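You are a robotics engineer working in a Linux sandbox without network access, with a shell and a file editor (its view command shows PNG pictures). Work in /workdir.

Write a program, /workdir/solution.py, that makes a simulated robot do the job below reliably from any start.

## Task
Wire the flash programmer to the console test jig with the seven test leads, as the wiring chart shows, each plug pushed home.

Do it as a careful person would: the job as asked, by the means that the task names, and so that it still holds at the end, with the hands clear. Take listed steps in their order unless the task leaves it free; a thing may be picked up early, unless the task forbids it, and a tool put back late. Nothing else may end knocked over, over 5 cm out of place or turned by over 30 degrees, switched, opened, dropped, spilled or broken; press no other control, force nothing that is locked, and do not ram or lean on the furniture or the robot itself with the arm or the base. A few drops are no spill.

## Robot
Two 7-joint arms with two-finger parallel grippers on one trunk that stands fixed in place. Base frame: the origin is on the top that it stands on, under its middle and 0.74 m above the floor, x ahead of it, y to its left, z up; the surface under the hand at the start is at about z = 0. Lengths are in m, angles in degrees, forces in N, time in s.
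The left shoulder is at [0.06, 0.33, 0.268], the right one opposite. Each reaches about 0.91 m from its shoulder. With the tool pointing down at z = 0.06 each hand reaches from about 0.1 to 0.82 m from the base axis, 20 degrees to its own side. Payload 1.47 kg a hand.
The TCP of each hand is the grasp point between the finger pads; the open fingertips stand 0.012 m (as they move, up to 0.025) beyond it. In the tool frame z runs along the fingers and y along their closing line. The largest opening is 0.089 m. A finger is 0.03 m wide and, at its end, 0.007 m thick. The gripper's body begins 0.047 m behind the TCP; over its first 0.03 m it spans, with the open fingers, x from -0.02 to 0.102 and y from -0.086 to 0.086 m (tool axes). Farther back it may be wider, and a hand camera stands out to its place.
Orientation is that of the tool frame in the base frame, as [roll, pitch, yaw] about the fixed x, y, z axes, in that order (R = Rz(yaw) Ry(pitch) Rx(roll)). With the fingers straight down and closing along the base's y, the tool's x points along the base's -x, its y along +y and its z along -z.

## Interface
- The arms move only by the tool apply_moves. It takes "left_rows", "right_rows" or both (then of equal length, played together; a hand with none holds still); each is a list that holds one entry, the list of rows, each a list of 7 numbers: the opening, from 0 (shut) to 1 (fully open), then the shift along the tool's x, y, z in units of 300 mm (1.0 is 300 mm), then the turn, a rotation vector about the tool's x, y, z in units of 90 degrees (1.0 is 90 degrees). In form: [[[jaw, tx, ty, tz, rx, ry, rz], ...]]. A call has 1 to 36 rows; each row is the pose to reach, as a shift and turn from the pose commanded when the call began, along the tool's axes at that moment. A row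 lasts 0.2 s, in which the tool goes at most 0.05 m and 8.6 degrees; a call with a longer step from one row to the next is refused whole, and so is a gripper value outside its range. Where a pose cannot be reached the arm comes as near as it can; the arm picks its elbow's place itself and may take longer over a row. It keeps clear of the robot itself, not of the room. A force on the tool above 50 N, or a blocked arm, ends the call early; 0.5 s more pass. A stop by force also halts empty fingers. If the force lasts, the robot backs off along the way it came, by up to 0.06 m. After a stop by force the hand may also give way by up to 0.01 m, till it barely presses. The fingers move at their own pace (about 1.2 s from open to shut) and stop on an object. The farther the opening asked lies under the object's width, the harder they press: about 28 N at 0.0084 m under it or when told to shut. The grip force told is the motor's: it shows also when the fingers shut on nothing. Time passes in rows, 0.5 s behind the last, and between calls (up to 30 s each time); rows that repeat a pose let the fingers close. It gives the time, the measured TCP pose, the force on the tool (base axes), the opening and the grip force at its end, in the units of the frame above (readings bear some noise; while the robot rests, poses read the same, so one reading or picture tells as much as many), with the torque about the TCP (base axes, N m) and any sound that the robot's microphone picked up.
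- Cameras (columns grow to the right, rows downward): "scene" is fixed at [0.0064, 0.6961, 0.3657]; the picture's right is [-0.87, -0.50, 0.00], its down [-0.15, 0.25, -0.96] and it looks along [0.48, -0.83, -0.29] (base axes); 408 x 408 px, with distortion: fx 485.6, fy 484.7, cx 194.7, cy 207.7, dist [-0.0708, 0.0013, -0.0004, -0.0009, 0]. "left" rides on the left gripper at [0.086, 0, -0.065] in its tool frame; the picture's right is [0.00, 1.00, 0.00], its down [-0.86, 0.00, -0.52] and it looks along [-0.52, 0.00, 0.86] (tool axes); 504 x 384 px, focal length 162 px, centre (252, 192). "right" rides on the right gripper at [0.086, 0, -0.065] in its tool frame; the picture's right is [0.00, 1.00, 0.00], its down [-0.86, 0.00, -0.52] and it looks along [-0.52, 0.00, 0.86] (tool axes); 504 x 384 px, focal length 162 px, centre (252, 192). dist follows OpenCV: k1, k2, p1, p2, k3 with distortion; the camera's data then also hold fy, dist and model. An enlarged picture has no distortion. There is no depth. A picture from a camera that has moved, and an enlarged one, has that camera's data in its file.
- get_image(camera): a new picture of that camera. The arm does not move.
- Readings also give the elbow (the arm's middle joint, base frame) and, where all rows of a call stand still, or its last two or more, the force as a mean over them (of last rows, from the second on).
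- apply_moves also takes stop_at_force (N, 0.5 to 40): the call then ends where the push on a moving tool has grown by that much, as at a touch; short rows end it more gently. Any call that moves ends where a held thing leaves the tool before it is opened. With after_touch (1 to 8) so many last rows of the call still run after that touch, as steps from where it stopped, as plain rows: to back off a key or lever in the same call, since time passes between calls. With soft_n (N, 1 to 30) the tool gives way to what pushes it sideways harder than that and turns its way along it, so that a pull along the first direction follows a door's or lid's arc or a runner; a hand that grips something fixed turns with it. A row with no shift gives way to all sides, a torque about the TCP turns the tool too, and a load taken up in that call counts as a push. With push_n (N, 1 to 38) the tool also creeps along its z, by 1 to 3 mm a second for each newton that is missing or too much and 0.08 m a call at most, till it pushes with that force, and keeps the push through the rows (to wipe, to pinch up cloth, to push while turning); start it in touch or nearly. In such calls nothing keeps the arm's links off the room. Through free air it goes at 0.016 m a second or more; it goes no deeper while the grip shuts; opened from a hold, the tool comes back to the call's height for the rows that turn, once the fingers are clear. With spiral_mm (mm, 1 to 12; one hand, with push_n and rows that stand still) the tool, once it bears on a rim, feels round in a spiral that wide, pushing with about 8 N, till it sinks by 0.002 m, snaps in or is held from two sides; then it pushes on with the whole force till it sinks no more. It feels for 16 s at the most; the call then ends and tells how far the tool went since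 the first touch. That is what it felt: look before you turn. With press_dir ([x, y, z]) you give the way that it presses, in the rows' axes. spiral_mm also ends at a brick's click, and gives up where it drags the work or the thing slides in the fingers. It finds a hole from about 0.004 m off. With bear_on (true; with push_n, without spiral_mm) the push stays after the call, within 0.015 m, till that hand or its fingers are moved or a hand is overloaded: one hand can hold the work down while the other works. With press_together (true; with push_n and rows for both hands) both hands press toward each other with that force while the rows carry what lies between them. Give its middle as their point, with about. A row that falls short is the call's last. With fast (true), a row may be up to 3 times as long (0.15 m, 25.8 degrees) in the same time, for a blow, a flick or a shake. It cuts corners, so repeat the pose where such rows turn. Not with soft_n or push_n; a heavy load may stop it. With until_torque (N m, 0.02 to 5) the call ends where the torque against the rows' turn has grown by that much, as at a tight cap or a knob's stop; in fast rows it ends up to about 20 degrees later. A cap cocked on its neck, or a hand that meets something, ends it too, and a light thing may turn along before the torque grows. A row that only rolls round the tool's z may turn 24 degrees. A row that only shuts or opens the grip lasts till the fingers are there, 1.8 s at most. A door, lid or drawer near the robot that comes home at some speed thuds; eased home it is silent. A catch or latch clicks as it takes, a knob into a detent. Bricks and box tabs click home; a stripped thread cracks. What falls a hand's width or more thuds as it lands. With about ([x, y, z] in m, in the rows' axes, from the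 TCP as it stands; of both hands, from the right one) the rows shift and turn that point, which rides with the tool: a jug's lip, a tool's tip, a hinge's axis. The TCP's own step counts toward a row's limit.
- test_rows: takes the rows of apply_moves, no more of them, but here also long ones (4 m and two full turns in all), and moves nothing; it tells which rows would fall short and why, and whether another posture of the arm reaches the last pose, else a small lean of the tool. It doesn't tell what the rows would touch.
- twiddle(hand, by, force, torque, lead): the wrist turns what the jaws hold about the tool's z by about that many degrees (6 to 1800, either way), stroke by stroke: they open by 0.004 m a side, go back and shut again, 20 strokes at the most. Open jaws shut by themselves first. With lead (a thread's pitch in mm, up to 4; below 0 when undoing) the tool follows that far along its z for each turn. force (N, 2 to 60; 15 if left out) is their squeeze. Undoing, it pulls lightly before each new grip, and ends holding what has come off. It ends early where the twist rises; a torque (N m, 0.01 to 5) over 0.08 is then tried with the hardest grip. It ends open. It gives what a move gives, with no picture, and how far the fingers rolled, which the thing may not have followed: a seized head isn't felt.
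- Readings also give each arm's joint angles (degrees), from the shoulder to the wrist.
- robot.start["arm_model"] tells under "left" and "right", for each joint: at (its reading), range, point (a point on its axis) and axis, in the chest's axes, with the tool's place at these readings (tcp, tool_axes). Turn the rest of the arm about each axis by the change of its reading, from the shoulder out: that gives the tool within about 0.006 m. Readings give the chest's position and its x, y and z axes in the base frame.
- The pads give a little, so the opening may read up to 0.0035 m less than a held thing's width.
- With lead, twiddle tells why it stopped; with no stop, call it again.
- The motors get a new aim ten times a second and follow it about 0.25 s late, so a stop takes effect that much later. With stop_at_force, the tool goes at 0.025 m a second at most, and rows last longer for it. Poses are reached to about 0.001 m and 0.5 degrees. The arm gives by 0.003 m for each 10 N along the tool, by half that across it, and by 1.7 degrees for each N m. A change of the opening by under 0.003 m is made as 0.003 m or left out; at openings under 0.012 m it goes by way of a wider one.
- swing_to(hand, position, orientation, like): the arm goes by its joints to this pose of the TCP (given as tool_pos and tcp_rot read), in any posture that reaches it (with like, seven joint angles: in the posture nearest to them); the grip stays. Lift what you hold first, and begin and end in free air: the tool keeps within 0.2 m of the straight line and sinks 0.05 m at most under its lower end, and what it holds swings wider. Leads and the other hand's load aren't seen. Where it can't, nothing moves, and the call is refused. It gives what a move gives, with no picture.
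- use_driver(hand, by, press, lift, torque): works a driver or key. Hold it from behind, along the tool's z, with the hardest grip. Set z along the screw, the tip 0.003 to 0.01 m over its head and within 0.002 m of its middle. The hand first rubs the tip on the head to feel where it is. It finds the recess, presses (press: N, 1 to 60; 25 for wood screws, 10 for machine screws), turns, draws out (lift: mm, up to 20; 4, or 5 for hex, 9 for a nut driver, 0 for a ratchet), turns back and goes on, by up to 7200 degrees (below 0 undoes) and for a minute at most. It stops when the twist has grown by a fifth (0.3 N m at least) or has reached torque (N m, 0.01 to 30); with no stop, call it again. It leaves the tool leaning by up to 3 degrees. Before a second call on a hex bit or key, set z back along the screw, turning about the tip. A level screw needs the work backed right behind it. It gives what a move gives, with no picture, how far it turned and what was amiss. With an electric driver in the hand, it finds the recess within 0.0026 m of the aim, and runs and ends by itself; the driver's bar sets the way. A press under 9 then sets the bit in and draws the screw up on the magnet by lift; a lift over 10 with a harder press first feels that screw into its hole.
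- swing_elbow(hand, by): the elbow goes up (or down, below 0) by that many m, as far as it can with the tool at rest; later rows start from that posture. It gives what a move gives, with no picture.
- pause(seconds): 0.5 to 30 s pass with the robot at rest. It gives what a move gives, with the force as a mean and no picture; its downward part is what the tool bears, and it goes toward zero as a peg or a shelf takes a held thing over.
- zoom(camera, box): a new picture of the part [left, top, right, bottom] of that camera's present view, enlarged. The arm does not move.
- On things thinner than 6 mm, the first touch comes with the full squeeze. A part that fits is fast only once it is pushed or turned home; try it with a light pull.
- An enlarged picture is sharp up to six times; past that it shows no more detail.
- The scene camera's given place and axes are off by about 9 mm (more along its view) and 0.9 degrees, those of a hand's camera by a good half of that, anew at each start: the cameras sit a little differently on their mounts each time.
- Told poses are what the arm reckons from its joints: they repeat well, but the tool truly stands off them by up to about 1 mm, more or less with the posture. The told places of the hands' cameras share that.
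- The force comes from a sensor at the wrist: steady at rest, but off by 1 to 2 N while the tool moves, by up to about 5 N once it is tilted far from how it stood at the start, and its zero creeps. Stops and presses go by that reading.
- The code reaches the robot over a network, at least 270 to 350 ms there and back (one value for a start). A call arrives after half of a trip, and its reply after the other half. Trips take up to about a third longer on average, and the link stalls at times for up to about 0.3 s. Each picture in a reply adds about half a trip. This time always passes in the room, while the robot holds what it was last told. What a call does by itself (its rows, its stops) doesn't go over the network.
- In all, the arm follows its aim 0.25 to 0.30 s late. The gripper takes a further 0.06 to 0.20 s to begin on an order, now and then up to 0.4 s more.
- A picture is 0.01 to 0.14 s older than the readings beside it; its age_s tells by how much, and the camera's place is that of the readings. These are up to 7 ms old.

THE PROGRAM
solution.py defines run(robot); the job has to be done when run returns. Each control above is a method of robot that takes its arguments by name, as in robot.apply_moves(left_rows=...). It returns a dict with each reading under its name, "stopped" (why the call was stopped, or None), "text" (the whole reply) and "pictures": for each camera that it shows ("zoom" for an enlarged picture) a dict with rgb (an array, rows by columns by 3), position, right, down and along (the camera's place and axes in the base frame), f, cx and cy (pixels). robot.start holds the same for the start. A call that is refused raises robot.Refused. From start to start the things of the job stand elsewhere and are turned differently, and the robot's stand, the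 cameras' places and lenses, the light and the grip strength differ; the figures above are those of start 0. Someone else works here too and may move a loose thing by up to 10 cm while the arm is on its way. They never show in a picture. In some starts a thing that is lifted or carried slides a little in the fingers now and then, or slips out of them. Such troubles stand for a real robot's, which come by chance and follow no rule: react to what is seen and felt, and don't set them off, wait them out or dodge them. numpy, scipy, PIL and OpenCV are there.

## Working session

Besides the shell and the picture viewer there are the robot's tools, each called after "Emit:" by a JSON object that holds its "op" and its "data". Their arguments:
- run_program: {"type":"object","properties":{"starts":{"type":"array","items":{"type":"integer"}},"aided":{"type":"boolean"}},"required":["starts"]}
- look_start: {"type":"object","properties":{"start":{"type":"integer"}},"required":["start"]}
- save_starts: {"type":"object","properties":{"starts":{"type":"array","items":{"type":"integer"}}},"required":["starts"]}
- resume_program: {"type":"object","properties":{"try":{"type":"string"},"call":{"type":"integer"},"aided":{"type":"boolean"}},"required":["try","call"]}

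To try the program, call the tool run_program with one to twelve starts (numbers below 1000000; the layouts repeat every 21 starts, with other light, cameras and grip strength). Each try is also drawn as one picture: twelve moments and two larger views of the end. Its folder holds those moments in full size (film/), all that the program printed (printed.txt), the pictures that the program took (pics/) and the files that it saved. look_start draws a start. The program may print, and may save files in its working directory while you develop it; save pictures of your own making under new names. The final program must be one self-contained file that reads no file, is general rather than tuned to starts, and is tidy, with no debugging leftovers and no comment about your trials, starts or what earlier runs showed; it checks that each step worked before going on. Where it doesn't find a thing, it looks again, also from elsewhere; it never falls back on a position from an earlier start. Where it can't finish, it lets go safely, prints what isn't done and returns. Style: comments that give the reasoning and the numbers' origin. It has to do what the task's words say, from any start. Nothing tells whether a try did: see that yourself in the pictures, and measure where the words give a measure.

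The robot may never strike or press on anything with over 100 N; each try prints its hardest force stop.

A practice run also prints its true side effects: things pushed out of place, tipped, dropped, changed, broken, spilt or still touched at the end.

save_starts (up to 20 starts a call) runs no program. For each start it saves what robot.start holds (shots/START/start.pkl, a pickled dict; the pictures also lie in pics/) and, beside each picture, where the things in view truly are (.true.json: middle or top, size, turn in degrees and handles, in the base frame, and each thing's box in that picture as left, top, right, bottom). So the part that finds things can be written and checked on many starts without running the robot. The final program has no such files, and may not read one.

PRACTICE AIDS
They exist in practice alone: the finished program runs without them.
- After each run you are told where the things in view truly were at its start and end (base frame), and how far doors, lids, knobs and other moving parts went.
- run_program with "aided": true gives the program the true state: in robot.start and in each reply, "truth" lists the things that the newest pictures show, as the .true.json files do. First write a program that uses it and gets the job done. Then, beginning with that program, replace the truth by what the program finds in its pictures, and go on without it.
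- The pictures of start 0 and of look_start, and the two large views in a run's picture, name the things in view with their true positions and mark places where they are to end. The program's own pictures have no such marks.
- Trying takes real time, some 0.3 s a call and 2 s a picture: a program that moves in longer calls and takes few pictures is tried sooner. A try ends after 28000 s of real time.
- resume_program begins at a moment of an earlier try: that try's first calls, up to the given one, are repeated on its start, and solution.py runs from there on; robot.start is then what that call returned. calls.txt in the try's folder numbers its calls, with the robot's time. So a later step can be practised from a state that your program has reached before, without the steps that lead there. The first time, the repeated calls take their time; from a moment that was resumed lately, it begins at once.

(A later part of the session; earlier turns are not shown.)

Emit:
{"op": "run_program", "data": {"starts": [1,3,6,7,8,9,10,12,14,16,19,20]}}

```text
start 1: the program crashed; ended at 9 s after 6 calls; force stops 0; side effects: none; picture: runs/009_start1/film.png
truly, at the start (base frame, m): black test lead middle [0.335, 0.032, 0.002]; black test plug middle [0.335, 0.262, 0.006], turned 96.0 degrees; black test plug middle [0.335, -0.198, 0.006], turned 73.0 degrees; red test lead middle [0.31, -0.122, 0.002]; red test plug middle [0.321, 0.108, 0.006], turned 81.0 degrees; red test plug middle [0.3, -0.352, 0.006], turned 95.0 degrees; orange test lead middle [0.389, 0.075, 0.002]; orange test plug middle [0.395, 0.305, 0.006], turned 89.0 degrees; orange test plug middle [0.384, -0.154, 0.006], turned 98.0 degrees; yellow test lead middle [0.263, -0.033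, 0.002]; yellow test plug middle [0.274, 0.188, 0.006], turned 67.0 degrees; yellow test plug middle [0.265, -0.254, 0.006], turned 90.0 degrees; green test lead middle [0.172, 0.048, 0.002]; green test plug middle [0.161, 0.277, 0.006], turned 111.0 degrees; green test plug middle [0.184, -0.182, 0.006], turned 97.0 degrees; blue test lead middle [0.403, 0.004, 0.002]
truly, at the end (base frame, m): black test lead middle [0.335, 0.032, 0.002]; black test plug middle [0.335, 0.262, 0.006], turned 96.0 degrees; black test plug middle [0.335, -0.198, 0.006], turned 73.0 degrees; red test lead middle [0.31, -0.122, 0.002]; red test plug middle [0.321, 0.108, 0.006], turned 81.0 degrees; red test plug middle [0.3, -0.352, 0.006], turned 95.0 degrees; orange test lead middle [0.389, 0.075, 0.002]; orange test plug middle [0.395, 0.305, 0.006], turned 89.0 degrees; orange test plug middle [0.384, -0.154, 0.006], turned 98.0 degrees; yellow test lead middle [0.263, -0.033, 0.002]; yellow test plug middle [0.274, 0.188, 0.006], turned 67.0 degrees; yellow test plug middle [0.265, -0.254, 0.006], turned 90.0 degrees; green test lead middle [0.172, 0.048, 0.002]; green test plug middle [0.161, 0.277, 0.006], turned 111.0 degrees; green test plug middle [0.184, -0.182, 0.006], turned 97.0 degrees; blue test lead middle [0.403, 0.004, 0.002]
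  File "solution.py", line 413, in run
    try: _run(_Rec(robot))
         ~~~~^^^^^^^^^^^^^
  File "solution.py", line 376, in run
    box.pose,a.mount,sc=fit_mount(box,a.mount,shots); note('CAL',h,len(s),box.pose,a.mount,sc)
                        ~~~~~~~~~^^^^^^^^^^^^^^^^^^^
  File "solution.py", line 356, in fit_mount
    fit = least_squares(misses, np.r_[box.pose, mount], loss="soft_l1", x_scale=[1e-3, 1e-3, 0.3] + [2e-3] * 6)
    return func(*args, **kwargs)
    vector_fun = VectorFunction(
        fun_wrapped,
    ...<6 lines>...
        workers=workers
    )
    self._update_fun()
    ~~~~~~~~~~~~~~~~^^
    self.f = self.fun_wrapped(xp_copy(self.x))
             ~~~~~~~~~~~~~~~~^^^^^^^^^^^^^^^^^
    return np.atleast_1d(self.fun(x))
                         ~~~~~~~~^^^
    return self.f(x, *self.args, **self.kwargs)
           ~~~~~~^^^^^^^^^^^^^^^^^^^^^^^^^^^^^^
  File "solution.py", line 353, in misses
    parts = [trial.misses(View(picture, values[3:]), sightings).ravel() for picture, sightings in shots]
             ~~~~~~~~~~~~^^^^^^^^^^^^^^^^^^^^^^^^^^^^^^^^^^^^^^
  File "solution.py", line 310, in misses
    return view.project(points) - np.array([pixel for _, _, pixel in sightings])
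           ~~~~~~~~~~~~^^^^^^^^
  File "solution.py", line 95, in project
    local = (points - self.position) @ self.axes
             ~~~~~~~^~~~~~~~~~~~~~~
ValueError: operands could not be broadcast together with shapes (0,) (3,)

start 3: the program ran to its end; ended at 39 s after 28 calls; force stops 0; side effects: none; picture: runs/009_start3/film.png
truly, at the start (base frame, m): black test lead middle [0.255, 0.069, 0.002]; black test plug middle [0.226, 0.297, 0.006], turned 123.0 degrees; black test plug middle [0.297, -0.157, 0.006], turned 46.0 degrees; red test lead middle [0.17, -0.088, 0.002]; red test plug middle [0.182, 0.142, 0.006], turned 80.0 degrees; red test plug middle [0.16, -0.317, 0.006], turned 70.0 degrees; orange test lead middle [0.354, -0.034, 0.002]; orange test plug middle [0.364, 0.196, 0.006], turned 84.0 degrees; orange test plug middle [0.344, -0.264, 0.006], turned 98.0 degrees; yellow test lead middle [0.274, -0.151, 0.002]; yellow test plug middle [0.214, 0.07, 0.006], turned 99.0 degrees; yellow test plug middle [0.338, -0.371, 0.006], turned -81.0 degrees; green test lead middle [0.102, 0.026, 0.002]; green test plug middle [0.179, -0.191, 0.006], turned 111.0 degrees; blue test lead middle [0.319, -0.06, 0.003]; blue test plug middle [0.324, 0.17, 0.006], turned -155.0 degrees
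truly, at the end (base frame, m): black test lead middle [0.255, 0.069, 0.002]; black test plug middle [0.226, 0.297, 0.006], turned 123.0 degrees; black test plug middle [0.297, -0.157, 0.006], turned 46.0 degrees; red test lead middle [0.17, -0.088, 0.002]; red test plug middle [0.182, 0.142, 0.006], turned 80.0 degrees; red test plug middle [0.16, -0.317, 0.006], turned 70.0 degrees; orange test lead middle [0.354, -0.034, 0.002]; orange test plug middle [0.364, 0.196, 0.006], turned 84.0 degrees; orange test plug middle [0.344, -0.264, 0.006], turned 98.0 degrees; yellow test lead middle [0.274, -0.151, 0.002]; yellow test plug middle [0.214, 0.07, 0.006], turned 99.0 degrees; yellow test plug middle [0.338, -0.371, 0.006], turned -81.0 degrees; green test lead middle [0.102, 0.026, 0.002]; green test plug middle [0.035, 0.246, 0.006], turned 149.0 degrees; green test plug middle [0.179, -0.191, 0.006], turned 111.0 degrees; blue test lead middle [0.319, -0.06, 0.003]

start 6: the program ran to its end; ended at 38 s after 28 calls; force stops 0; side effects: none; picture: runs/009_start6/film.png
truly, at the start (base frame, m): black test lead middle [0.335, -0.07, 0.002]; black test plug middle [0.373, 0.156, 0.006], turned 83.0 degrees; black test plug middle [0.295, -0.296, 0.006], turned -40.0 degrees; red test lead middle [0.194, 0.008, 0.002]; red test plug middle [0.195, 0.238, 0.006], turned 86.0 degrees; red test plug middle [0.195, -0.222, 0.006], turned 96.0 degrees; orange test lead middle [0.353, 0.018, 0.003]; orange test plug middle [0.345, 0.244, 0.006], turned 112.0 degrees; orange test plug middle [0.345, -0.204, 0.006], turned 115.0 degrees; yellow test lead middle [0.222, 0.108, 0.002]; yellow test plug middle [0.233, 0.338, 0.006], turned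 66.0 degrees; yellow test plug middle [0.212, -0.122, 0.006], turned 89.0 degrees; green test lead middle [0.146, -0.005, 0.002]; green test plug middle [0.162, 0.224, 0.006], turned 104.0 degrees; blue test lead middle [0.31, 0.02, 0.003]; blue test plug middle [0.306, 0.25, 0.006], turned 175.0 degrees
truly, at the end (base frame, m): black test lead middle [0.335, -0.07, 0.002]; black test plug middle [0.373, 0.156, 0.006], turned 83.0 degrees; black test plug middle [0.295, -0.296, 0.006], turned -40.0 degrees; red test lead middle [0.194, 0.008, 0.002]; red test plug middle [0.195, 0.238, 0.006], turned 86.0 degrees; red test plug middle [0.195, -0.222, 0.006], turned 96.0 degrees; orange test lead middle [0.353, 0.018, 0.003]; orange test plug middle [0.345, 0.244, 0.006], turned 112.0 degrees; orange test plug middle [0.345, -0.204, 0.006], turned 115.0 degrees; yellow test lead middle [0.222, 0.108, 0.002]; yellow test plug middle [0.233, 0.338, 0.006], turned 66.0 degrees; yellow test plug middle [0.212, -0.122, 0.006], turned 89.0 degrees; green test lead middle [0.146, -0.005, 0.002]; green test plug middle [0.162, 0.224, 0.006], turned 104.0 degrees; green test plug middle [0.13, -0.235, 0.006], turned 90.0 degrees; blue test lead middle [0.31, 0.02, 0.003]

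start 7: the program ran to its end; ended at 38 s after 28 calls; force stops 0; side effects: none; picture: runs/009_start7/film.png
truly, at the start (base frame, m): black test lead middle [0.336, 0.061, 0.002]; black test plug middle [0.333, 0.29, 0.006], turned 92.0 degrees; black test plug middle [0.336, -0.167, 0.006], turned 88.0 degrees; red test lead middle [0.244, 0.008, 0.002]; red test plug middle [0.245, 0.238, 0.006], turned 86.0 degrees; red test plug middle [0.245, -0.222, 0.006], turned 96.0 degrees; orange test lead middle [0.387, 0.107, 0.002]; orange test plug middle [0.388, 0.337, 0.006], turned 86.0 degrees; orange test plug middle [0.385, -0.123, 0.006], turned 100.0 degrees; yellow test lead middle [0.192, 0.108, 0.002]; yellow test plug middle [0.199, 0.337, 0.006], turned 69.0 degrees; yellow test plug middle [0.185, -0.122, 0.006], turned 96.0 degrees; green test lead middle [0.174, 0.026, 0.003]; green test plug middle [0.174, 0.247, 0.006], turned 135.0 degrees; green test plug middle [0.216, -0.197, 0.006], turned -10.0 degrees; blue test lead middle [0.412, -0.044, 0.002]
truly, at the end (base frame, m): black test lead middle [0.336, 0.061, 0.002]; black test plug middle [0.333, 0.29, 0.006], turned 92.0 degrees; black test plug middle [0.336, -0.167, 0.006], turned 88.0 degrees; red test lead middle [0.244, 0.008, 0.002]; red test plug middle [0.245, 0.238, 0.006], turned 86.0 degrees; red test plug middle [0.245, -0.222, 0.006], turned 96.0 degrees; orange test lead middle [0.387, 0.107, 0.002]; orange test plug middle [0.388, 0.337, 0.006], turned 86.0 degrees; orange test plug middle [0.385, -0.123, 0.006], turned 100.0 degrees; yellow test lead middle [0.192, 0.108, 0.002]; yellow test plug middle [0.199, 0.337, 0.006], turned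 69.0 degrees; yellow test plug middle [0.185, -0.122, 0.006], turned 96.0 degrees; green test lead middle [0.174, 0.026, 0.003]; green test plug middle [0.174, 0.247, 0.006], turned 135.0 degrees; green test plug middle [0.216, -0.197, 0.006], turned -10.0 degrees; blue test lead middle [0.412, -0.044, 0.002]

start 8: the program ran to its end; ended at 43 s after 28 calls; force stops 0; side effects: none; picture: runs/009_start8/film.png
truly, at the start (base frame, m): black test lead middle [0.25, 0.163, 0.002]; black test plug middle [0.218, 0.39, 0.006], turned -92.0 degrees; black test plug middle [0.28, -0.065, 0.006], turned -55.0 degrees; red test lead middle [0.186, 0.011, 0.002]; red test plug middle [0.196, 0.24, 0.006], turned 83.0 degrees; red test plug middle [0.178, -0.219, 0.006], turned 94.0 degrees; orange test lead middle [0.368, 0.109, 0.003]; orange test plug middle [0.38, 0.338, 0.006], turned 83.0 degrees; orange test plug middle [0.356, -0.119, 0.006], turned 85.0 degrees; yellow test lead middle [0.224, 0.066, 0.002]; yellow test plug middle [0.225, 0.295, 0.006], turned 71.0 degrees; yellow test plug middle [0.225, -0.164, 0.006], turned 92.0 degrees; green test lead middle [0.154, 0.02, 0.002]; green test plug middle [0.166, 0.25, 0.006], turned 105.0 degrees; green test plug middle [0.142, -0.209, 0.006], turned 91.0 degrees; blue test lead middle [0.348, 0.013, 0.002]
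truly, at the end (base frame, m): black test lead middle [0.25, 0.163, 0.002]; black test plug middle [0.218, 0.39, 0.006], turned -92.0 degrees; black test plug middle [0.28, -0.065, 0.006], turned -55.0 degrees; red test lead middle [0.186, 0.011, 0.002]; red test plug middle [0.196, 0.24, 0.006], turned 83.0 degrees; red test plug middle [0.178, -0.219, 0.006], turned 94.0 degrees; orange test lead middle [0.368, 0.109, 0.003]; orange test plug middle [0.38, 0.338, 0.006], turned 83.0 degrees; orange test plug middle [0.356, -0.119, 0.006], turned 85.0 degrees; yellow test lead middle [0.224, 0.066, 0.002]; yellow test plug middle [0.225, 0.295, 0.006], turned 71.0 degrees; yellow test plug middle [0.225, -0.164, 0.006], turned 92.0 degrees; green test lead middle [0.154, 0.02, 0.002]; green test plug middle [0.166, 0.25, 0.006], turned 105.0 degrees; green test plug middle [0.142, -0.209, 0.006], turned 91.0 degrees; blue test lead middle [0.348, 0.013, 0.002]

start 9: the program ran to its end; ended at 43 s after 28 calls; force stops 0; side effects: none; picture: runs/009_start9/film.png
truly, at the start (base frame, m): black test lead middle [0.335, 0.032, 0.002]; black test plug middle [0.335, 0.262, 0.006], turned 98.0 degrees; black test plug middle [0.335, -0.198, 0.006], turned 72.0 degrees; red test lead middle [0.213, 0.123, 0.003]; red test plug middle [0.233, 0.352, 0.006], turned 93.0 degrees; red test plug middle [0.193, -0.106, 0.006], turned 85.0 degrees; orange test lead middle [0.426, -0.035, 0.003]; orange test plug middle [0.421, 0.194, 0.006], turned 94.0 degrees; orange test plug middle [0.414, -0.263, 0.006], turned 118.0 degrees; yellow test lead middle [0.264, -0.008, 0.002]; yellow test plug middle [0.267, 0.222, 0.006], turned 68.0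 degrees; yellow test plug middle [0.262, -0.238, 0.006], turned 91.0 degrees; green test lead middle [0.192, -0.014, 0.002]; green test plug middle [0.169, 0.215, 0.006], turned 124.0 degrees; green test plug middle [0.213, -0.243, 0.006], turned 176.0 degrees; blue test lead middle [0.424, 0.04, 0.004]
truly, at the end (base frame, m): black test lead middle [0.335, 0.032, 0.002]; black test plug middle [0.335, 0.262, 0.006], turned 98.0 degrees; black test plug middle [0.335, -0.198, 0.006], turned 72.0 degrees; red test lead middle [0.213, 0.123, 0.003]; red test plug middle [0.233, 0.352, 0.006], turned 93.0 degrees; red test plug middle [0.193, -0.106, 0.006], turned 85.0 degrees; orange test lead middle [0.426, -0.035, 0.003]; orange test plug middle [0.421, 0.194, 0.006], turned 94.0 degrees; orange test plug middle [0.414, -0.263, 0.006], turned 118.0 degrees; yellow test lead middle [0.264, -0.008, 0.002]; yellow test plug middle [0.267, 0.222, 0.006], turned 68.0 degrees; yellow test plug middle [0.262, -0.238, 0.006], turned 91.0 degrees; green test lead middle [0.192, -0.014, 0.002]; green test plug middle [0.169, 0.215, 0.006], turned 124.0 degrees; green test plug middle [0.213, -0.243, 0.006], turned 176.0 degrees; blue test lead middle [0.424, 0.04, 0.004]

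start 10: the program ran to its end; ended at 38 s after 28 calls; force stops 0; side effects: none; picture: runs/009_start10/film.png
truly, at the start (base frame, m): black test lead middle [0.406, -0.16, 0.002]; black test plug middle [0.429, 0.069, 0.006], turned 89.0 degrees; black test plug middle [0.382, -0.388, 0.006], turned 68.0 degrees; red test lead middle [0.262, -0.001, 0.003]; red test plug middle [0.292, 0.225, 0.006], turned 110.0 degrees; red test plug middle [0.228, -0.227, 0.006], turned 22.0 degrees; orange test lead middle [0.401, -0.008, 0.002]; orange test plug middle [0.415, 0.222, 0.006], turned 83.0 degrees; orange test plug middle [0.387, -0.237, 0.006], turned 97.0 degrees; yellow test lead middle [0.267, -0.114, 0.003]; yellow test plug middle [0.238, 0.113, 0.012], turned -28.0 degrees; yellow test plug middle [0.268, -0.343, 0.006], turned 152.0 degrees; green test lead middle [0.225, -0.081, 0.002]; green test plug middle [0.24, 0.148, 0.006], turned -94.0 degrees; green test plug middle [0.209, -0.311, 0.006], turned -40.0 degrees; blue test lead middle [0.343, -0.112, 0.002]
truly, at the end (base frame, m): black test lead middle [0.406, -0.16, 0.002]; black test plug middle [0.429, 0.069, 0.006], turned 89.0 degrees; black test plug middle [0.382, -0.388, 0.006], turned 68.0 degrees; red test lead middle [0.262, -0.001, 0.003]; red test plug middle [0.292, 0.225, 0.006], turned 110.0 degrees; red test plug middle [0.228, -0.227, 0.006], turned 22.0 degrees; orange test lead middle [0.401, -0.008, 0.002]; orange test plug middle [0.415, 0.222, 0.006], turned 83.0 degrees; orange test plug middle [0.387, -0.237, 0.006], turned 97.0 degrees; yellow test lead middle [0.267, -0.114, 0.003]; yellow test plug middle [0.238, 0.113, 0.012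], turned -28.0 degrees; yellow test plug middle [0.268, -0.343, 0.006], turned 152.0 degrees; green test lead middle [0.225, -0.081, 0.002]; green test plug middle [0.24, 0.148, 0.006], turned -94.0 degrees; green test plug middle [0.209, -0.311, 0.006], turned -40.0 degrees; blue test lead middle [0.343, -0.112, 0.002]

start 12: the program ran to its end; ended at 38 s after 28 calls; force stops 0; side effects: none; picture: runs/009_start12/film.png
truly, at the start (base frame, m): black test lead middle [0.334, -0.068, 0.003]; black test plug middle [0.335, 0.163, 0.006], turned -91.0 degrees; black test plug middle [0.335, -0.298, 0.006], turned 92.0 degrees; red test lead middle [0.344, -0.174, 0.004]; red test plug middle [0.436, 0.022, 0.006], turned 49.0 degrees; red test plug middle [0.298, -0.395, 0.006], turned 113.0 degrees; orange test lead middle [0.393, -0.084, 0.002]; orange test plug middle [0.383, 0.145, 0.006], turned 97.0 degrees; orange test plug middle [0.395, -0.314, 0.006], turned 103.0 degrees; yellow test lead middle [0.252, -0.058, 0.002]; yellow test plug middle [0.243, 0.172, 0.006], turned 71.0 degrees; yellow test plug middle [0.262, -0.288, 0.006], turned 94.0 degrees; green test lead middle [0.165, -0.035, 0.002]; green test plug middle [0.207, -0.261, 0.006], turned 105.0 degrees; blue test lead middle [0.373, 0.008, 0.002]; blue test plug middle [0.405, 0.227, 0.006], turned 72.0 degrees
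truly, at the end (base frame, m): black test lead middle [0.334, -0.068, 0.003]; black test plug middle [0.335, 0.163, 0.006], turned -91.0 degrees; black test plug middle [0.335, -0.298, 0.006], turned 92.0 degrees; red test lead middle [0.344, -0.174, 0.004]; red test plug middle [0.436, 0.022, 0.006], turned 49.0 degrees; red test plug middle [0.298, -0.395, 0.006], turned 113.0 degrees; orange test lead middle [0.393, -0.084, 0.002]; orange test plug middle [0.383, 0.145, 0.006], turned 97.0 degrees; orange test plug middle [0.395, -0.314, 0.006], turned 103.0 degrees; yellow test lead middle [0.252, -0.058, 0.002]; yellow test plug middle [0.243, 0.172, 0.006], turned 71.0 degrees; yellow test plug middle [0.262, -0.288, 0.006], turned 94.0 degrees; green test lead middle [0.165, -0.035, 0.002]; green test plug middle [0.124, 0.191, 0.006], turned 119.0 degrees; green test plug middle [0.207, -0.261, 0.006], turned 105.0 degrees; blue test lead middle [0.373, 0.008, 0.002]

start 14: the program ran to its end; ended at 45 s after 28 calls; force stops 0; side effects: none; picture: runs/009_start14/film.png
truly, at the start (base frame, m): black test lead middle [0.288, -0.085, 0.002]; black test plug middle [0.289, 0.145, 0.006], turned 103.0 degrees; black test plug middle [0.287, -0.315, 0.006], turned 72.0 degrees; red test lead middle [0.202, -0.15, 0.003]; red test plug middle [0.202, 0.077, 0.007], turned -4.0 degrees; red test plug middle [0.208, -0.378, 0.006], turned 151.0 degrees; orange test lead middle [0.309, -0.001, 0.003]; orange test plug middle [0.26, 0.224, 0.006], turned -36.0 degrees; orange test plug middle [0.371, -0.223, 0.006], turned 111.0 degrees; yellow test lead middle [0.202, -0.069, 0.003]; yellow test plug middle [0.193, 0.16,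 0.006], turned -55.0 degrees; yellow test plug middle [0.217, -0.296, 0.006], turned 101.0 degrees; blue test lead middle [0.348, -0.118, 0.002]; blue test plug middle [0.364, 0.111, 0.006], turned 98.0 degrees; blue test plug middle [0.331, -0.348, 0.006], turned 53.0 degrees; white test lead middle [0.255, -0.076, 0.002]
truly, at the end (base frame, m): black test lead middle [0.288, -0.085, 0.002]; black test plug middle [0.289, 0.145, 0.006], turned 103.0 degrees; black test plug middle [0.287, -0.315, 0.006], turned 72.0 degrees; red test lead middle [0.202, -0.15, 0.003]; red test plug middle [0.202, 0.077, 0.007], turned -4.0 degrees; red test plug middle [0.208, -0.378, 0.006], turned 151.0 degrees; orange test lead middle [0.309, -0.001, 0.003]; orange test plug middle [0.26, 0.224, 0.006], turned -36.0 degrees; orange test plug middle [0.371, -0.223, 0.006], turned 111.0 degrees; yellow test lead middle [0.202, -0.069, 0.003]; yellow test plug middle [0.193, 0.16, 0.006], turned -55.0 degrees; yellow test plug middle [0.217, -0.296, 0.006], turned 101.0 degrees; green test lead middle [0.12, -0.062, 0.002]; green test plug middle [0.155, -0.29, 0.006], turned 103.0 degrees; blue test lead middle [0.348, -0.118, 0.002]; blue test plug middle [0.364, 0.111, 0.006], turned 98.0 degrees

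start 16: the program ran to its end; ended at 37 s after 28 calls; force stops 0; side effects: none; picture: runs/009_start16/film.png
truly, at the start (base frame, m): black test lead middle [0.366, -0.05, 0.002]; black test plug middle [0.334, 0.178, 0.006], turned 102.0 degrees; black test plug middle [0.396, -0.278, 0.006], turned 82.0 degrees; red test lead middle [0.268, -0.081, 0.002]; red test plug middle [0.242, 0.135, 0.006], turned 102.0 degrees; red test plug middle [0.277, -0.299, 0.006], turned 98.0 degrees; orange test lead middle [0.398, 0.086, 0.002]; orange test plug middle [0.404, 0.316, 0.006], turned 85.0 degrees; orange test plug middle [0.391, -0.144, 0.006], turned 99.0 degrees; yellow test lead middle [0.261, -0.002, 0.003]; yellow test plug middle [0.268, 0.227, 0.006], turned 69.0 degrees; yellow test plug middle [0.255, -0.23, 0.006], turned 69.0 degrees; green test lead middle [0.216, 0.088, 0.002]; green test plug middle [0.218, 0.318, 0.006], turned 112.0 degrees; green test plug middle [0.215, -0.142, 0.006], turned 92.0 degrees; blue test lead middle [0.43, -0.016, 0.002]
truly, at the end (base frame, m): black test lead middle [0.366, -0.05, 0.002]; black test plug middle [0.334, 0.178, 0.006], turned 102.0 degrees; black test plug middle [0.396, -0.278, 0.006], turned 82.0 degrees; red test lead middle [0.268, -0.081, 0.002]; red test plug middle [0.242, 0.135, 0.006], turned 102.0 degrees; red test plug middle [0.277, -0.299, 0.006], turned 98.0 degrees; orange test lead middle [0.398, 0.086, 0.002]; orange test plug middle [0.404, 0.316, 0.006], turned 85.0 degrees; orange test plug middle [0.391, -0.144, 0.006], turned 99.0 degrees; yellow test lead middle [0.261, -0.002, 0.003]; yellow test plug middle [0.268, 0.227, 0.006],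 turned 69.0 degrees; yellow test plug middle [0.255, -0.23, 0.006], turned 69.0 degrees; green test lead middle [0.216, 0.088, 0.002]; green test plug middle [0.218, 0.318, 0.006], turned 112.0 degrees; green test plug middle [0.215, -0.142, 0.006], turned 92.0 degrees; blue test lead middle [0.43, -0.016, 0.002]

start 19: the program ran to its end; ended at 39 s after 28 calls; force stops 0; side effects: none; picture: runs/009_start19/film.png
truly, at the start (base frame, m): black test lead middle [0.395, 0.106, 0.003]; black test plug middle [0.454, 0.329, 0.006], turned 78.0 degrees; black test plug middle [0.336, -0.116, 0.006], turned 76.0 degrees; red test lead middle [0.238, 0.099, 0.002]; red test plug middle [0.236, 0.329, 0.006], turned 86.0 degrees; red test plug middle [0.241, -0.131, 0.006], turned 97.0 degrees; orange test lead middle [0.408, 0.004, 0.003]; orange test plug middle [0.419, 0.234, 0.006], turned 87.0 degrees; orange test plug middle [0.398, -0.225, 0.006], turned 106.0 degrees; yellow test lead middle [0.315, 0.1, 0.003]; yellow test plug middle [0.36, 0.322, 0.006], turned 60.0 degrees; yellow test plug middle [0.276, -0.121, 0.006], turned 49.0 degrees; green test lead middle [0.165, 0.071, 0.002]; green test plug middle [0.19, 0.3, 0.006], turned 102.0 degrees; blue test lead middle [0.355, 0.003, 0.002]; blue test plug middle [0.351, 0.233, 0.006], turned 86.0 degrees
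truly, at the end (base frame, m): black test lead middle [0.395, 0.106, 0.003]; black test plug middle [0.454, 0.329, 0.006], turned 78.0 degrees; black test plug middle [0.336, -0.116, 0.006], turned 76.0 degrees; red test lead middle [0.238, 0.099, 0.002]; red test plug middle [0.236, 0.329, 0.006], turned 86.0 degrees; red test plug middle [0.241, -0.131, 0.006], turned 97.0 degrees; orange test lead middle [0.408, 0.004, 0.003]; orange test plug middle [0.419, 0.234, 0.006], turned 87.0 degrees; orange test plug middle [0.398, -0.225, 0.006], turned 106.0 degrees; yellow test lead middle [0.315, 0.1, 0.003]; yellow test plug middle [0.36, 0.322, 0.006], turned 60.0 degrees; yellow test plug middle [0.276, -0.121, 0.006], turned 49.0 degrees; green test lead middle [0.165, 0.071, 0.002]; green test plug middle [0.19, 0.3, 0.006], turned 102.0 degrees; green test plug middle [0.139, -0.158, 0.006], turned 88.0 degrees; blue test lead middle [0.355, 0.003, 0.002]

start 20: the program ran to its end; ended at 35 s after 28 calls; force stops 0; side effects: none; picture: runs/009_start20/film.png
truly, at the start (base frame, m): black test lead middle [0.257, 0.037, 0.002]; black test plug middle [0.218, 0.264, 0.006], turned 107.0 degrees; black test plug middle [0.295, -0.19, 0.006], turned 81.0 degrees; red test lead middle [0.202, -0.119, 0.002]; red test plug middle [0.191, 0.11, 0.006], turned 76.0 degrees; red test plug middle [0.218, -0.349, 0.006], turned 87.0 degrees; orange test lead middle [0.312, 0.021, 0.002]; orange test plug middle [0.285, 0.246, 0.006], turned 100.0 degrees; orange test plug middle [0.335, -0.202, 0.006], turned 104.0 degrees; yellow test lead middle [0.145, 0.077, 0.003]; yellow test plug middle [0.163, 0.306, 0.006], turned 52.0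 degrees; yellow test plug middle [0.135, -0.153, 0.006], turned 133.0 degrees; green test lead middle [0.142, -0.036, 0.002]; green test plug middle [0.122, 0.189, 0.006], turned 111.0 degrees; green test plug middle [0.162, -0.261, 0.006], turned 99.0 degrees; blue test lead middle [0.317, -0.042, 0.003]
truly, at the end (base frame, m): black test lead middle [0.257, 0.037, 0.002]; black test plug middle [0.218, 0.264, 0.006], turned 107.0 degrees; black test plug middle [0.295, -0.19, 0.006], turned 81.0 degrees; red test lead middle [0.202, -0.119, 0.002]; red test plug middle [0.191, 0.11, 0.006], turned 76.0 degrees; red test plug middle [0.218, -0.349, 0.006], turned 87.0 degrees; orange test lead middle [0.312, 0.021, 0.002]; orange test plug middle [0.285, 0.246, 0.006], turned 100.0 degrees; orange test plug middle [0.335, -0.202, 0.006], turned 104.0 degrees; yellow test lead middle [0.145, 0.077, 0.003]; yellow test plug middle [0.163, 0.306, 0.006], turned 52.0 degrees; yellow test plug middle [0.135, -0.153, 0.006], turned 133.0 degrees; green test lead middle [0.142, -0.036, 0.002]; green test plug middle [0.122, 0.189, 0.006], turned 111.0 degrees; green test plug middle [0.162, -0.261, 0.006], turned 99.0 degrees; blue test lead middle [0.317, -0.042, 0.003]
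```

```bash
cd /workdir; for R in runs/009*; do echo $R $(tail -3 $R/log.txt | grep -o 'real=[0-9]*'); grep -E '^(jig|programmer) None' $R/log.txt; grep CAL $R/log.txt | awk '{n=n" "$3} NR%4==0{print n, $0; n=""}' | tr -s ' '; done; cut -c1-170 runs/009_start8/log.txt | grep -E 'swing|apply'
```

```text
runs/009_start1
runs/009_start10 real=72
 7 7 7 7 CAL right 7 [ 0.4329 -0.1993 -1.4929] [ 0.0018 -0.0043 -0.011 -0.001 -0.0112 -0.0136] 0.1304
 6 7 6 7 CAL left 7 [ 0.4545 0.0546 -0.2949] [-0.0021 0.0021 0.0095 0.0046 0.0021 -0.0013] 0.1921
runs/009_start12 real=73
 7 7 7 7 CAL right 7 [ 0.4271 -0.1945 -5.8759] [ 0.0056 0.0023 -0.0076 -0.011 0.0061 0.0033] 0.2711
 6 6 6 7 CAL left 7 [0.4547 0.0554 0.0896] [ 0.0032 0.0007 -0.0096 0.0018 -0.0019 0.004 ] 0.1550
runs/009_start14 real=78
 7 7 6 7 CAL right 7 [ 0.3792 -0.1996 0.5024] [ 0.0027 0.0037 0.0098 -0.0033 -0.0038 0.0021] 0.1368
 6 7 6 7 CAL left 7 [0.4041 0.0555 0.1542] [ 0.001 0.0059 0.0011 -0.0066 0.0056 -0.0018] 0.1767
runs/009_start16 real=68
 7 7 7 7 CAL right 7 [ 0.4544 -0.1145 0.4806] [ 0.0002 -0.0016 -0.0011 0.0003 -0.0039 -0.0195] 0.1665
 7 7 7 7 CAL left 7 [ 0.4546 0.1552 -0.3119] [ 0.0015 -0.0017 -0.0002 0.0069 -0.0046 0.0012] 0.2132
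runs/009_start19 real=70
 7 7 7 7 CAL right 7 [ 0.4302 -0.0943 -5.1312] [-0.0037 -0.003 -0.01 -0.0109 0.0102 0.0068] 0.4501
 7 7 7 7 CAL left 7 [ 0.4548 0.155 -0.0438] [ 0.0057 0.0024 -0.0111 0.0091 0.0021 -0.002 ] 0.0857
runs/009_start20 real=68
 7 7 6 7 CAL right 7 [ 0.3854 -0.1635 8.3614] [ 0.0017 -0.0022 0.0051 -0.0113 -0.0066 0.0009] 0.2267
 7 7 7 7 CAL left 7 [ 0.4041 0.1051 -0.4103] [ 0.0028 -0.0038 0.0014 0.0014 0.0052 -0.0041] 0.2425
runs/009_start3 real=73
 7 7 7 7 CAL right 7 [ 0.3789 -0.1502 -5.9623] [-0.003 0.0003 -0.0048 -0.0013 -0.0069 0.0017] 0.1572
 7 7 7 7 CAL left 7 [0.4043 0.1052 0.3578] [ 0.0026 -0.0027 0.0014 0.0074 -0.0028 -0.0008] 0.2111
runs/009_start6 real=70
 7 7 7 7 CAL right 7 [ 0.3742 -0.1184 -2.7481] [-0.0006 0.0037 -0.0078 -0.0045 -0.0045 0.0003] 0.1807
 6 7 6 7 CAL left 7 [ 0.4051 0.1546 -0.3654] [-0.0009 0.0027 0.0072 0.0005 -0.0051 -0.0053] 0.0809
runs/009_start7 real=73
 7 7 6 7 CAL right 7 [ 0.4292 -0.1121 4.5899] [ 0.0017 -0.0001 -0.0004 0.0004 0.006 0.0036] 0.1273
 7 7 7 7 CAL left 7 [0.4552 0.155 0.1038] [ 0.0024 -0.0004 0.0044 -0.0007 0.0055 0.0034] 0.1673
runs/009_start8 real=74
 7 7 7 7 CAL right 7 [ 0.3876 -0.051 -6.9409] [-0.0069 -0.0002 -0.0041 -0.0048 -0.0083 -0.0085] 0.1982
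 7 7 7 7 CAL left 7 [ 0.4041 0.2057 -0.1436] [ 0.0011 0.0065 -0.0054 -0.003 0. -0.005 ] 0.1729
runs/009_start9 real=77
 7 7 7 7 CAL right 7 [ 0.4408 -0.121 -0.0829] [-0.0042 0.0043 0.0004 -0.0056 0.0004 0.0001] 0.1404
 7 7 7 6 CAL left 6 [0.4546 0.1549 0.1907] [-0.0023 -0.0011 -0.0059 0.004 0. 0.0029] 0.2238
  #1 swing l t=7.2 real=8 cpu 0.0 [0.3733, 0.2098, 0.3004] [179.7, -10.1, 180.0] F [0.3, -0.2, 0.0] w 0.0888 el 0.3500 j7 -161.0000 
  #2 swing r t=9.6 real=12 cpu 0.0 [0.3728, -0.21, 0.2997] [-179.9, -9.9, -180.0] F [-0.3, 0.2, -0.4] w 0.0888 el -0.3481 j7 -161.3000 
  #3 apply r t=12.2 real=15 cpu 0.0 [0.3605, -0.1345, 0.1611] [179.8, 19.9, 179.8] F [-0.2, 0.0, 0.1] w 0.0000 el -0.3481 j7 -136.2000 
  #5 apply r t=14.6 real=20 cpu 0.3 [0.3584, -0.0421, 0.104] [-179.8, 21.7, -179.8] F [-0.1, 0.2, -0.3] w 0.0000 el -0.2951 j7 -103.7000 
  #7 apply r t=16.7 real=24 cpu 0.1 [0.3897, -0.0441, 0.1008] [179.9, 0.4, -179.8] F [-0.5, 0.2, -0.3] w 0.0000 el -0.2920 j7 -135.5000 
  #9 apply r t=19.5 real=29 cpu 0.1 [0.3896, -0.0433, 0.1097] [-179.9, 9.8, 134.9] F [-0.4, -0.2, -0.1] w 0.0000 el -0.2870 j7 -77.0000 
  #11 apply r t=22.4 real=35 cpu 0.1 [0.3476, -0.0592, 0.1396] [-179.8, 12.2, -168.1] F [-0.1, -0.4, -0.3] w 0.0000 el -0.3190 j7 -144.2000 
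  #13 swing r t=25.0 real=40 cpu 0.1 [0.3732, -0.21, 0.3] [180.0, -9.9, 179.9] F [-0.4, -0.3, -0.3] w 0.0000 el -0.3500 j7 -161.0000 
  #14 apply l t=26.8 real=43 cpu 0.0 [0.3599, 0.1346, 0.1607] [-179.8, 20.0, -180.0] F [0.0, 0.1, 0.5] w 0.0000 el 0.3510 j7 -135.7000 
  #16 apply l t=28.9 real=47 cpu 0.2 [0.367, 0.2017, 0.1039] [-179.8, 22.0, -179.9] F [0.1, 0.2, 0.6] w 0.0000 el 0.3349 j7 -139.1000 
  #18 apply l t=31.1 real=52 cpu 0.1 [0.4051, 0.2036, 0.1003] [179.8, 0.2, 179.9] F [0.4, 0.0, 0.0] w 0.0000 el 0.3259 j7 -159.3000 
  #20 apply l t=33.8 real=58 cpu 0.1 [0.4042, 0.2046, 0.1102] [-179.8, 9.7, -134.9] F [0.1, 0.1, 0.1] w 0.0000 el 0.3249 j7 -101.0000 
  #22 apply l t=36.9 real=65 cpu 0.1 [0.3648, 0.2143, 0.1397] [180.0, 11.9, 167.9] F [0.2, 0.2, 0.4] w 0.0000 el 0.3830 j7 -163.4000 
  #24 apply l t=39.5 real=70 cpu 0.1 [0.4544, 0.105, 0.2802] [179.8, 28.0, -179.9] F [0.0, 0.4, 0.7] w 0.0000 el 0.3430 j7 -133.8000 
  #26 swing l t=41.8 real=74 cpu 0.0 [0.373, 0.2105, 0.2999] [-179.9, -9.8, 179.8] F [0.2, 0.1, -0.1] w 0.0000 el 0.3519 j7 -161.1000 
```

```bash
cd /workdir && ls -la . parts dev && cat parts/10_head.py
```

```text
.:
total 56
drwxr-xr-x  9 agent agent  4096 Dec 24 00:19 .
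drwxr-xr-x 22 root  root   4096 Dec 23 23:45 ..
drwxr-xr-x  2 agent agent  4096 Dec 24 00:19 dev
drwxr-xr-x  2 agent agent  4096 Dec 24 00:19 parts
drwxr-xr-x  2 agent agent  4096 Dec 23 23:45 pics
drwxr-xr-x 22 agent agent  4096 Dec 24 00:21 runs
drwxr-xr-x 29 agent agent  4096 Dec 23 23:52 shots
-rw-r--r--  1 agent agent 19637 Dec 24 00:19 solution.py
drwxr-xr-x  3 agent agent  4096 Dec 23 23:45 start0
drwxr-xr-x  2 agent agent  4096 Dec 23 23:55 view

dev:
total 52
drwxr-xr-x 2 agent agent 4096 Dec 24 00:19 .
drwxr-xr-x 9 agent agent 4096 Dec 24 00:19 ..
-rw-r--r-- 1 agent agent 2828 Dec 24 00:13 base.py
-rw-r--r-- 1 agent agent 2732 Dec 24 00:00 c1.py
-rw-r--r-- 1 agent agent 1530 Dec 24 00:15 c2.py
-rw-r--r-- 1 agent agent 1292 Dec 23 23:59 cam.py
-rw-r--r-- 1 agent agent 1021 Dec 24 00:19 h.py
-rw-r--r-- 1 agent agent 1955 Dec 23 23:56 kin.py
-rw-r--r-- 1 agent agent  786 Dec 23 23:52 mont.py
-rw-r--r-- 1 agent agent 1785 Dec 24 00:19 rec.py
-rw-r--r-- 1 agent agent 1219 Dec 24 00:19 t1.py
-rw-r--r-- 1 agent agent  757 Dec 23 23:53 tr.py
-rw-r--r-- 1 agent agent  228 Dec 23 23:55 v.py

parts:
total 32
drwxr-xr-x 2 agent agent 4096 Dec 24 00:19 .
drwxr-xr-x 9 agent agent 4096 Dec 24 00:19 ..
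-rw-r--r-- 1 agent agent 4613 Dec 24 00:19 10_head.py
-rw-r--r-- 1 agent agent 6777 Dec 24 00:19 20_arm.py
-rw-r--r-- 1 agent agent 5243 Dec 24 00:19 30_box.py
"""Wire the flash programmer to the console test jig with the seven test leads.

The robot finds the two rows of sockets, corrects its hand cameras on them and
reads the wiring chart.  Then it repeats: look over the bench, take a plug that
lies free (or first draw one out by its cable), push it home and check it.
The left hand serves the programmer and the right hand the jig.

Lengths are in m, forces in N and angles in degrees, in the base frame.
"""
from dataclasses import dataclass

import cv2
import numpy as np
from scipy import ndimage
from scipy.optimize import least_squares, linear_sum_assignment, minimize
from scipy.spatial.transform import Rotation

HANDS = ("left", "right")
SIDE = {"left": 1, "right": -1}
OTHER = {"left": "right", "right": "left"}
UP = np.array([0.0, 0.0, 1.0])

# Both boxes, as measured in rectified pictures.
SOCKETS = 7
SOCKET_PITCH = 0.030
SOCKET_Z = 0.030
BOX_HALF_LENGTH = 0.114
BOX_DEPTH = 0.082
BOX_TOP = 0.055

# A plug, along its axis from the middle of its square body, measured likewise.
PLUG_HALF_WIDTH = 0.0055
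BODY_HALF_LENGTH = 0.012
PIN_TIP = 0.026
CONE_END = -0.022
CABLE_RADIUS = 0.0016
CABLE_LENGTH = 0.42

# The gripper, from the robot's data sheet.
FULL_OPENING = 0.089
FINGERTIP = 0.025           # beyond the TCP when the fingers are nearly shut


class Trouble(Exception):
    """A step did not go as it should; the text says what was seen or felt."""


# ---------------------------------------------------------------- geometry

def heading(yaw):
    return np.array([np.cos(np.radians(yaw)), np.sin(np.radians(yaw)), 0.0])


def bearing(vector):
    return np.degrees(np.arctan2(vector[..., 1], vector[..., 0]))


def wrap(angle):
    return (angle + 180) % 360 - 180


def at_height(point, z):
    return np.array([point[0], point[1], z])


def tool_down(yaw=0.0, pitch=0.0, roll=0.0):
    """Fingers down, the camera looking towards yaw; pitch leans the fingers that way, roll to the left of it."""
    turn = Rotation.from_euler("ZYX", [yaw, -pitch, roll], degrees=True)
    return turn.as_matrix() @ np.diag([-1.0, 1.0, -1.0])


def lattice(origin, across, down, columns, rows):
    """Points of a plane, laid out as the pixels of a picture."""
    return origin + columns[None, :, None] * across + rows[:, None, None] * down


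def span(half, step):
    count = int(round(half / step))
    return np.arange(-count, count + 1) * step


class View:
    """A picture with its camera.  mount is the camera's shift and turn (rad) off its told place."""

    def __init__(self, picture, mount):
        self.picture = picture
        self.rgb = picture["rgb"]
        told = Rotation.from_matrix(np.column_stack([picture[k] for k in ("right", "down", "along")]))
        self.position = np.asarray(picture["position"]) + told.apply(mount[:3])
        self.axes = (told * Rotation.from_rotvec(mount[3:])).as_matrix()
        self.focal = picture["f"]
        self.centre = np.array([picture["cx"], picture["cy"]]) - 0.5

    def project(self, points):
        local = (points - self.position) @ self.axes
        return local[..., :2] / np.maximum(local[..., 2:], 1e-3) * self.focal + self.centre

    def on_level(self, pixels, z):
        """Where the rays of these pixels meet the height z."""
        flat = (np.asarray(pixels, float) - self.centre) / self.focal
        rays = np.concatenate([flat, np.ones(flat.shape[:-1] + (1,))], -1) @ self.axes.T
        return self.position + rays * (z - self.position[2]) / rays[..., 2:]

    def sample(self, points, image=None):
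        """The picture (or an image of its size) at a lattice of points; zero outside."""
        pixels = self.project(points).astype(np.float32)
        image = self.rgb if image is None else image
        return cv2.remap(image, pixels[..., 0], pixels[..., 1], cv2.INTER_LINEAR)

    def grey(self, points):
        return self.sample(points).mean(2, dtype=np.float32)


def best_match(image, template):
    """Best correlation of a template, and its place in pixels off the image's middle (right, down)."""
    scores = cv2.matchTemplate(image, template, cv2.TM_CCOEFF_NORMED)
    _, score, _, (column, row) = cv2.minMaxLoc(scores[1:-1, 1:-1])
    offset = []
    for index, size, (before, peak, after) in ((column, scores.shape[1], scores[row + 1, column:column + 3]),
                                               (row, scores.shape[0], scores[row:row + 3, column + 1])):
        fraction = (after - before) / (2 * max(2 * peak - before - after, 1e-6))
        offset.append(index + 1 + np.clip(fraction, -1, 1) - (size - 1) / 2)
    return score, np.array(offset)
```

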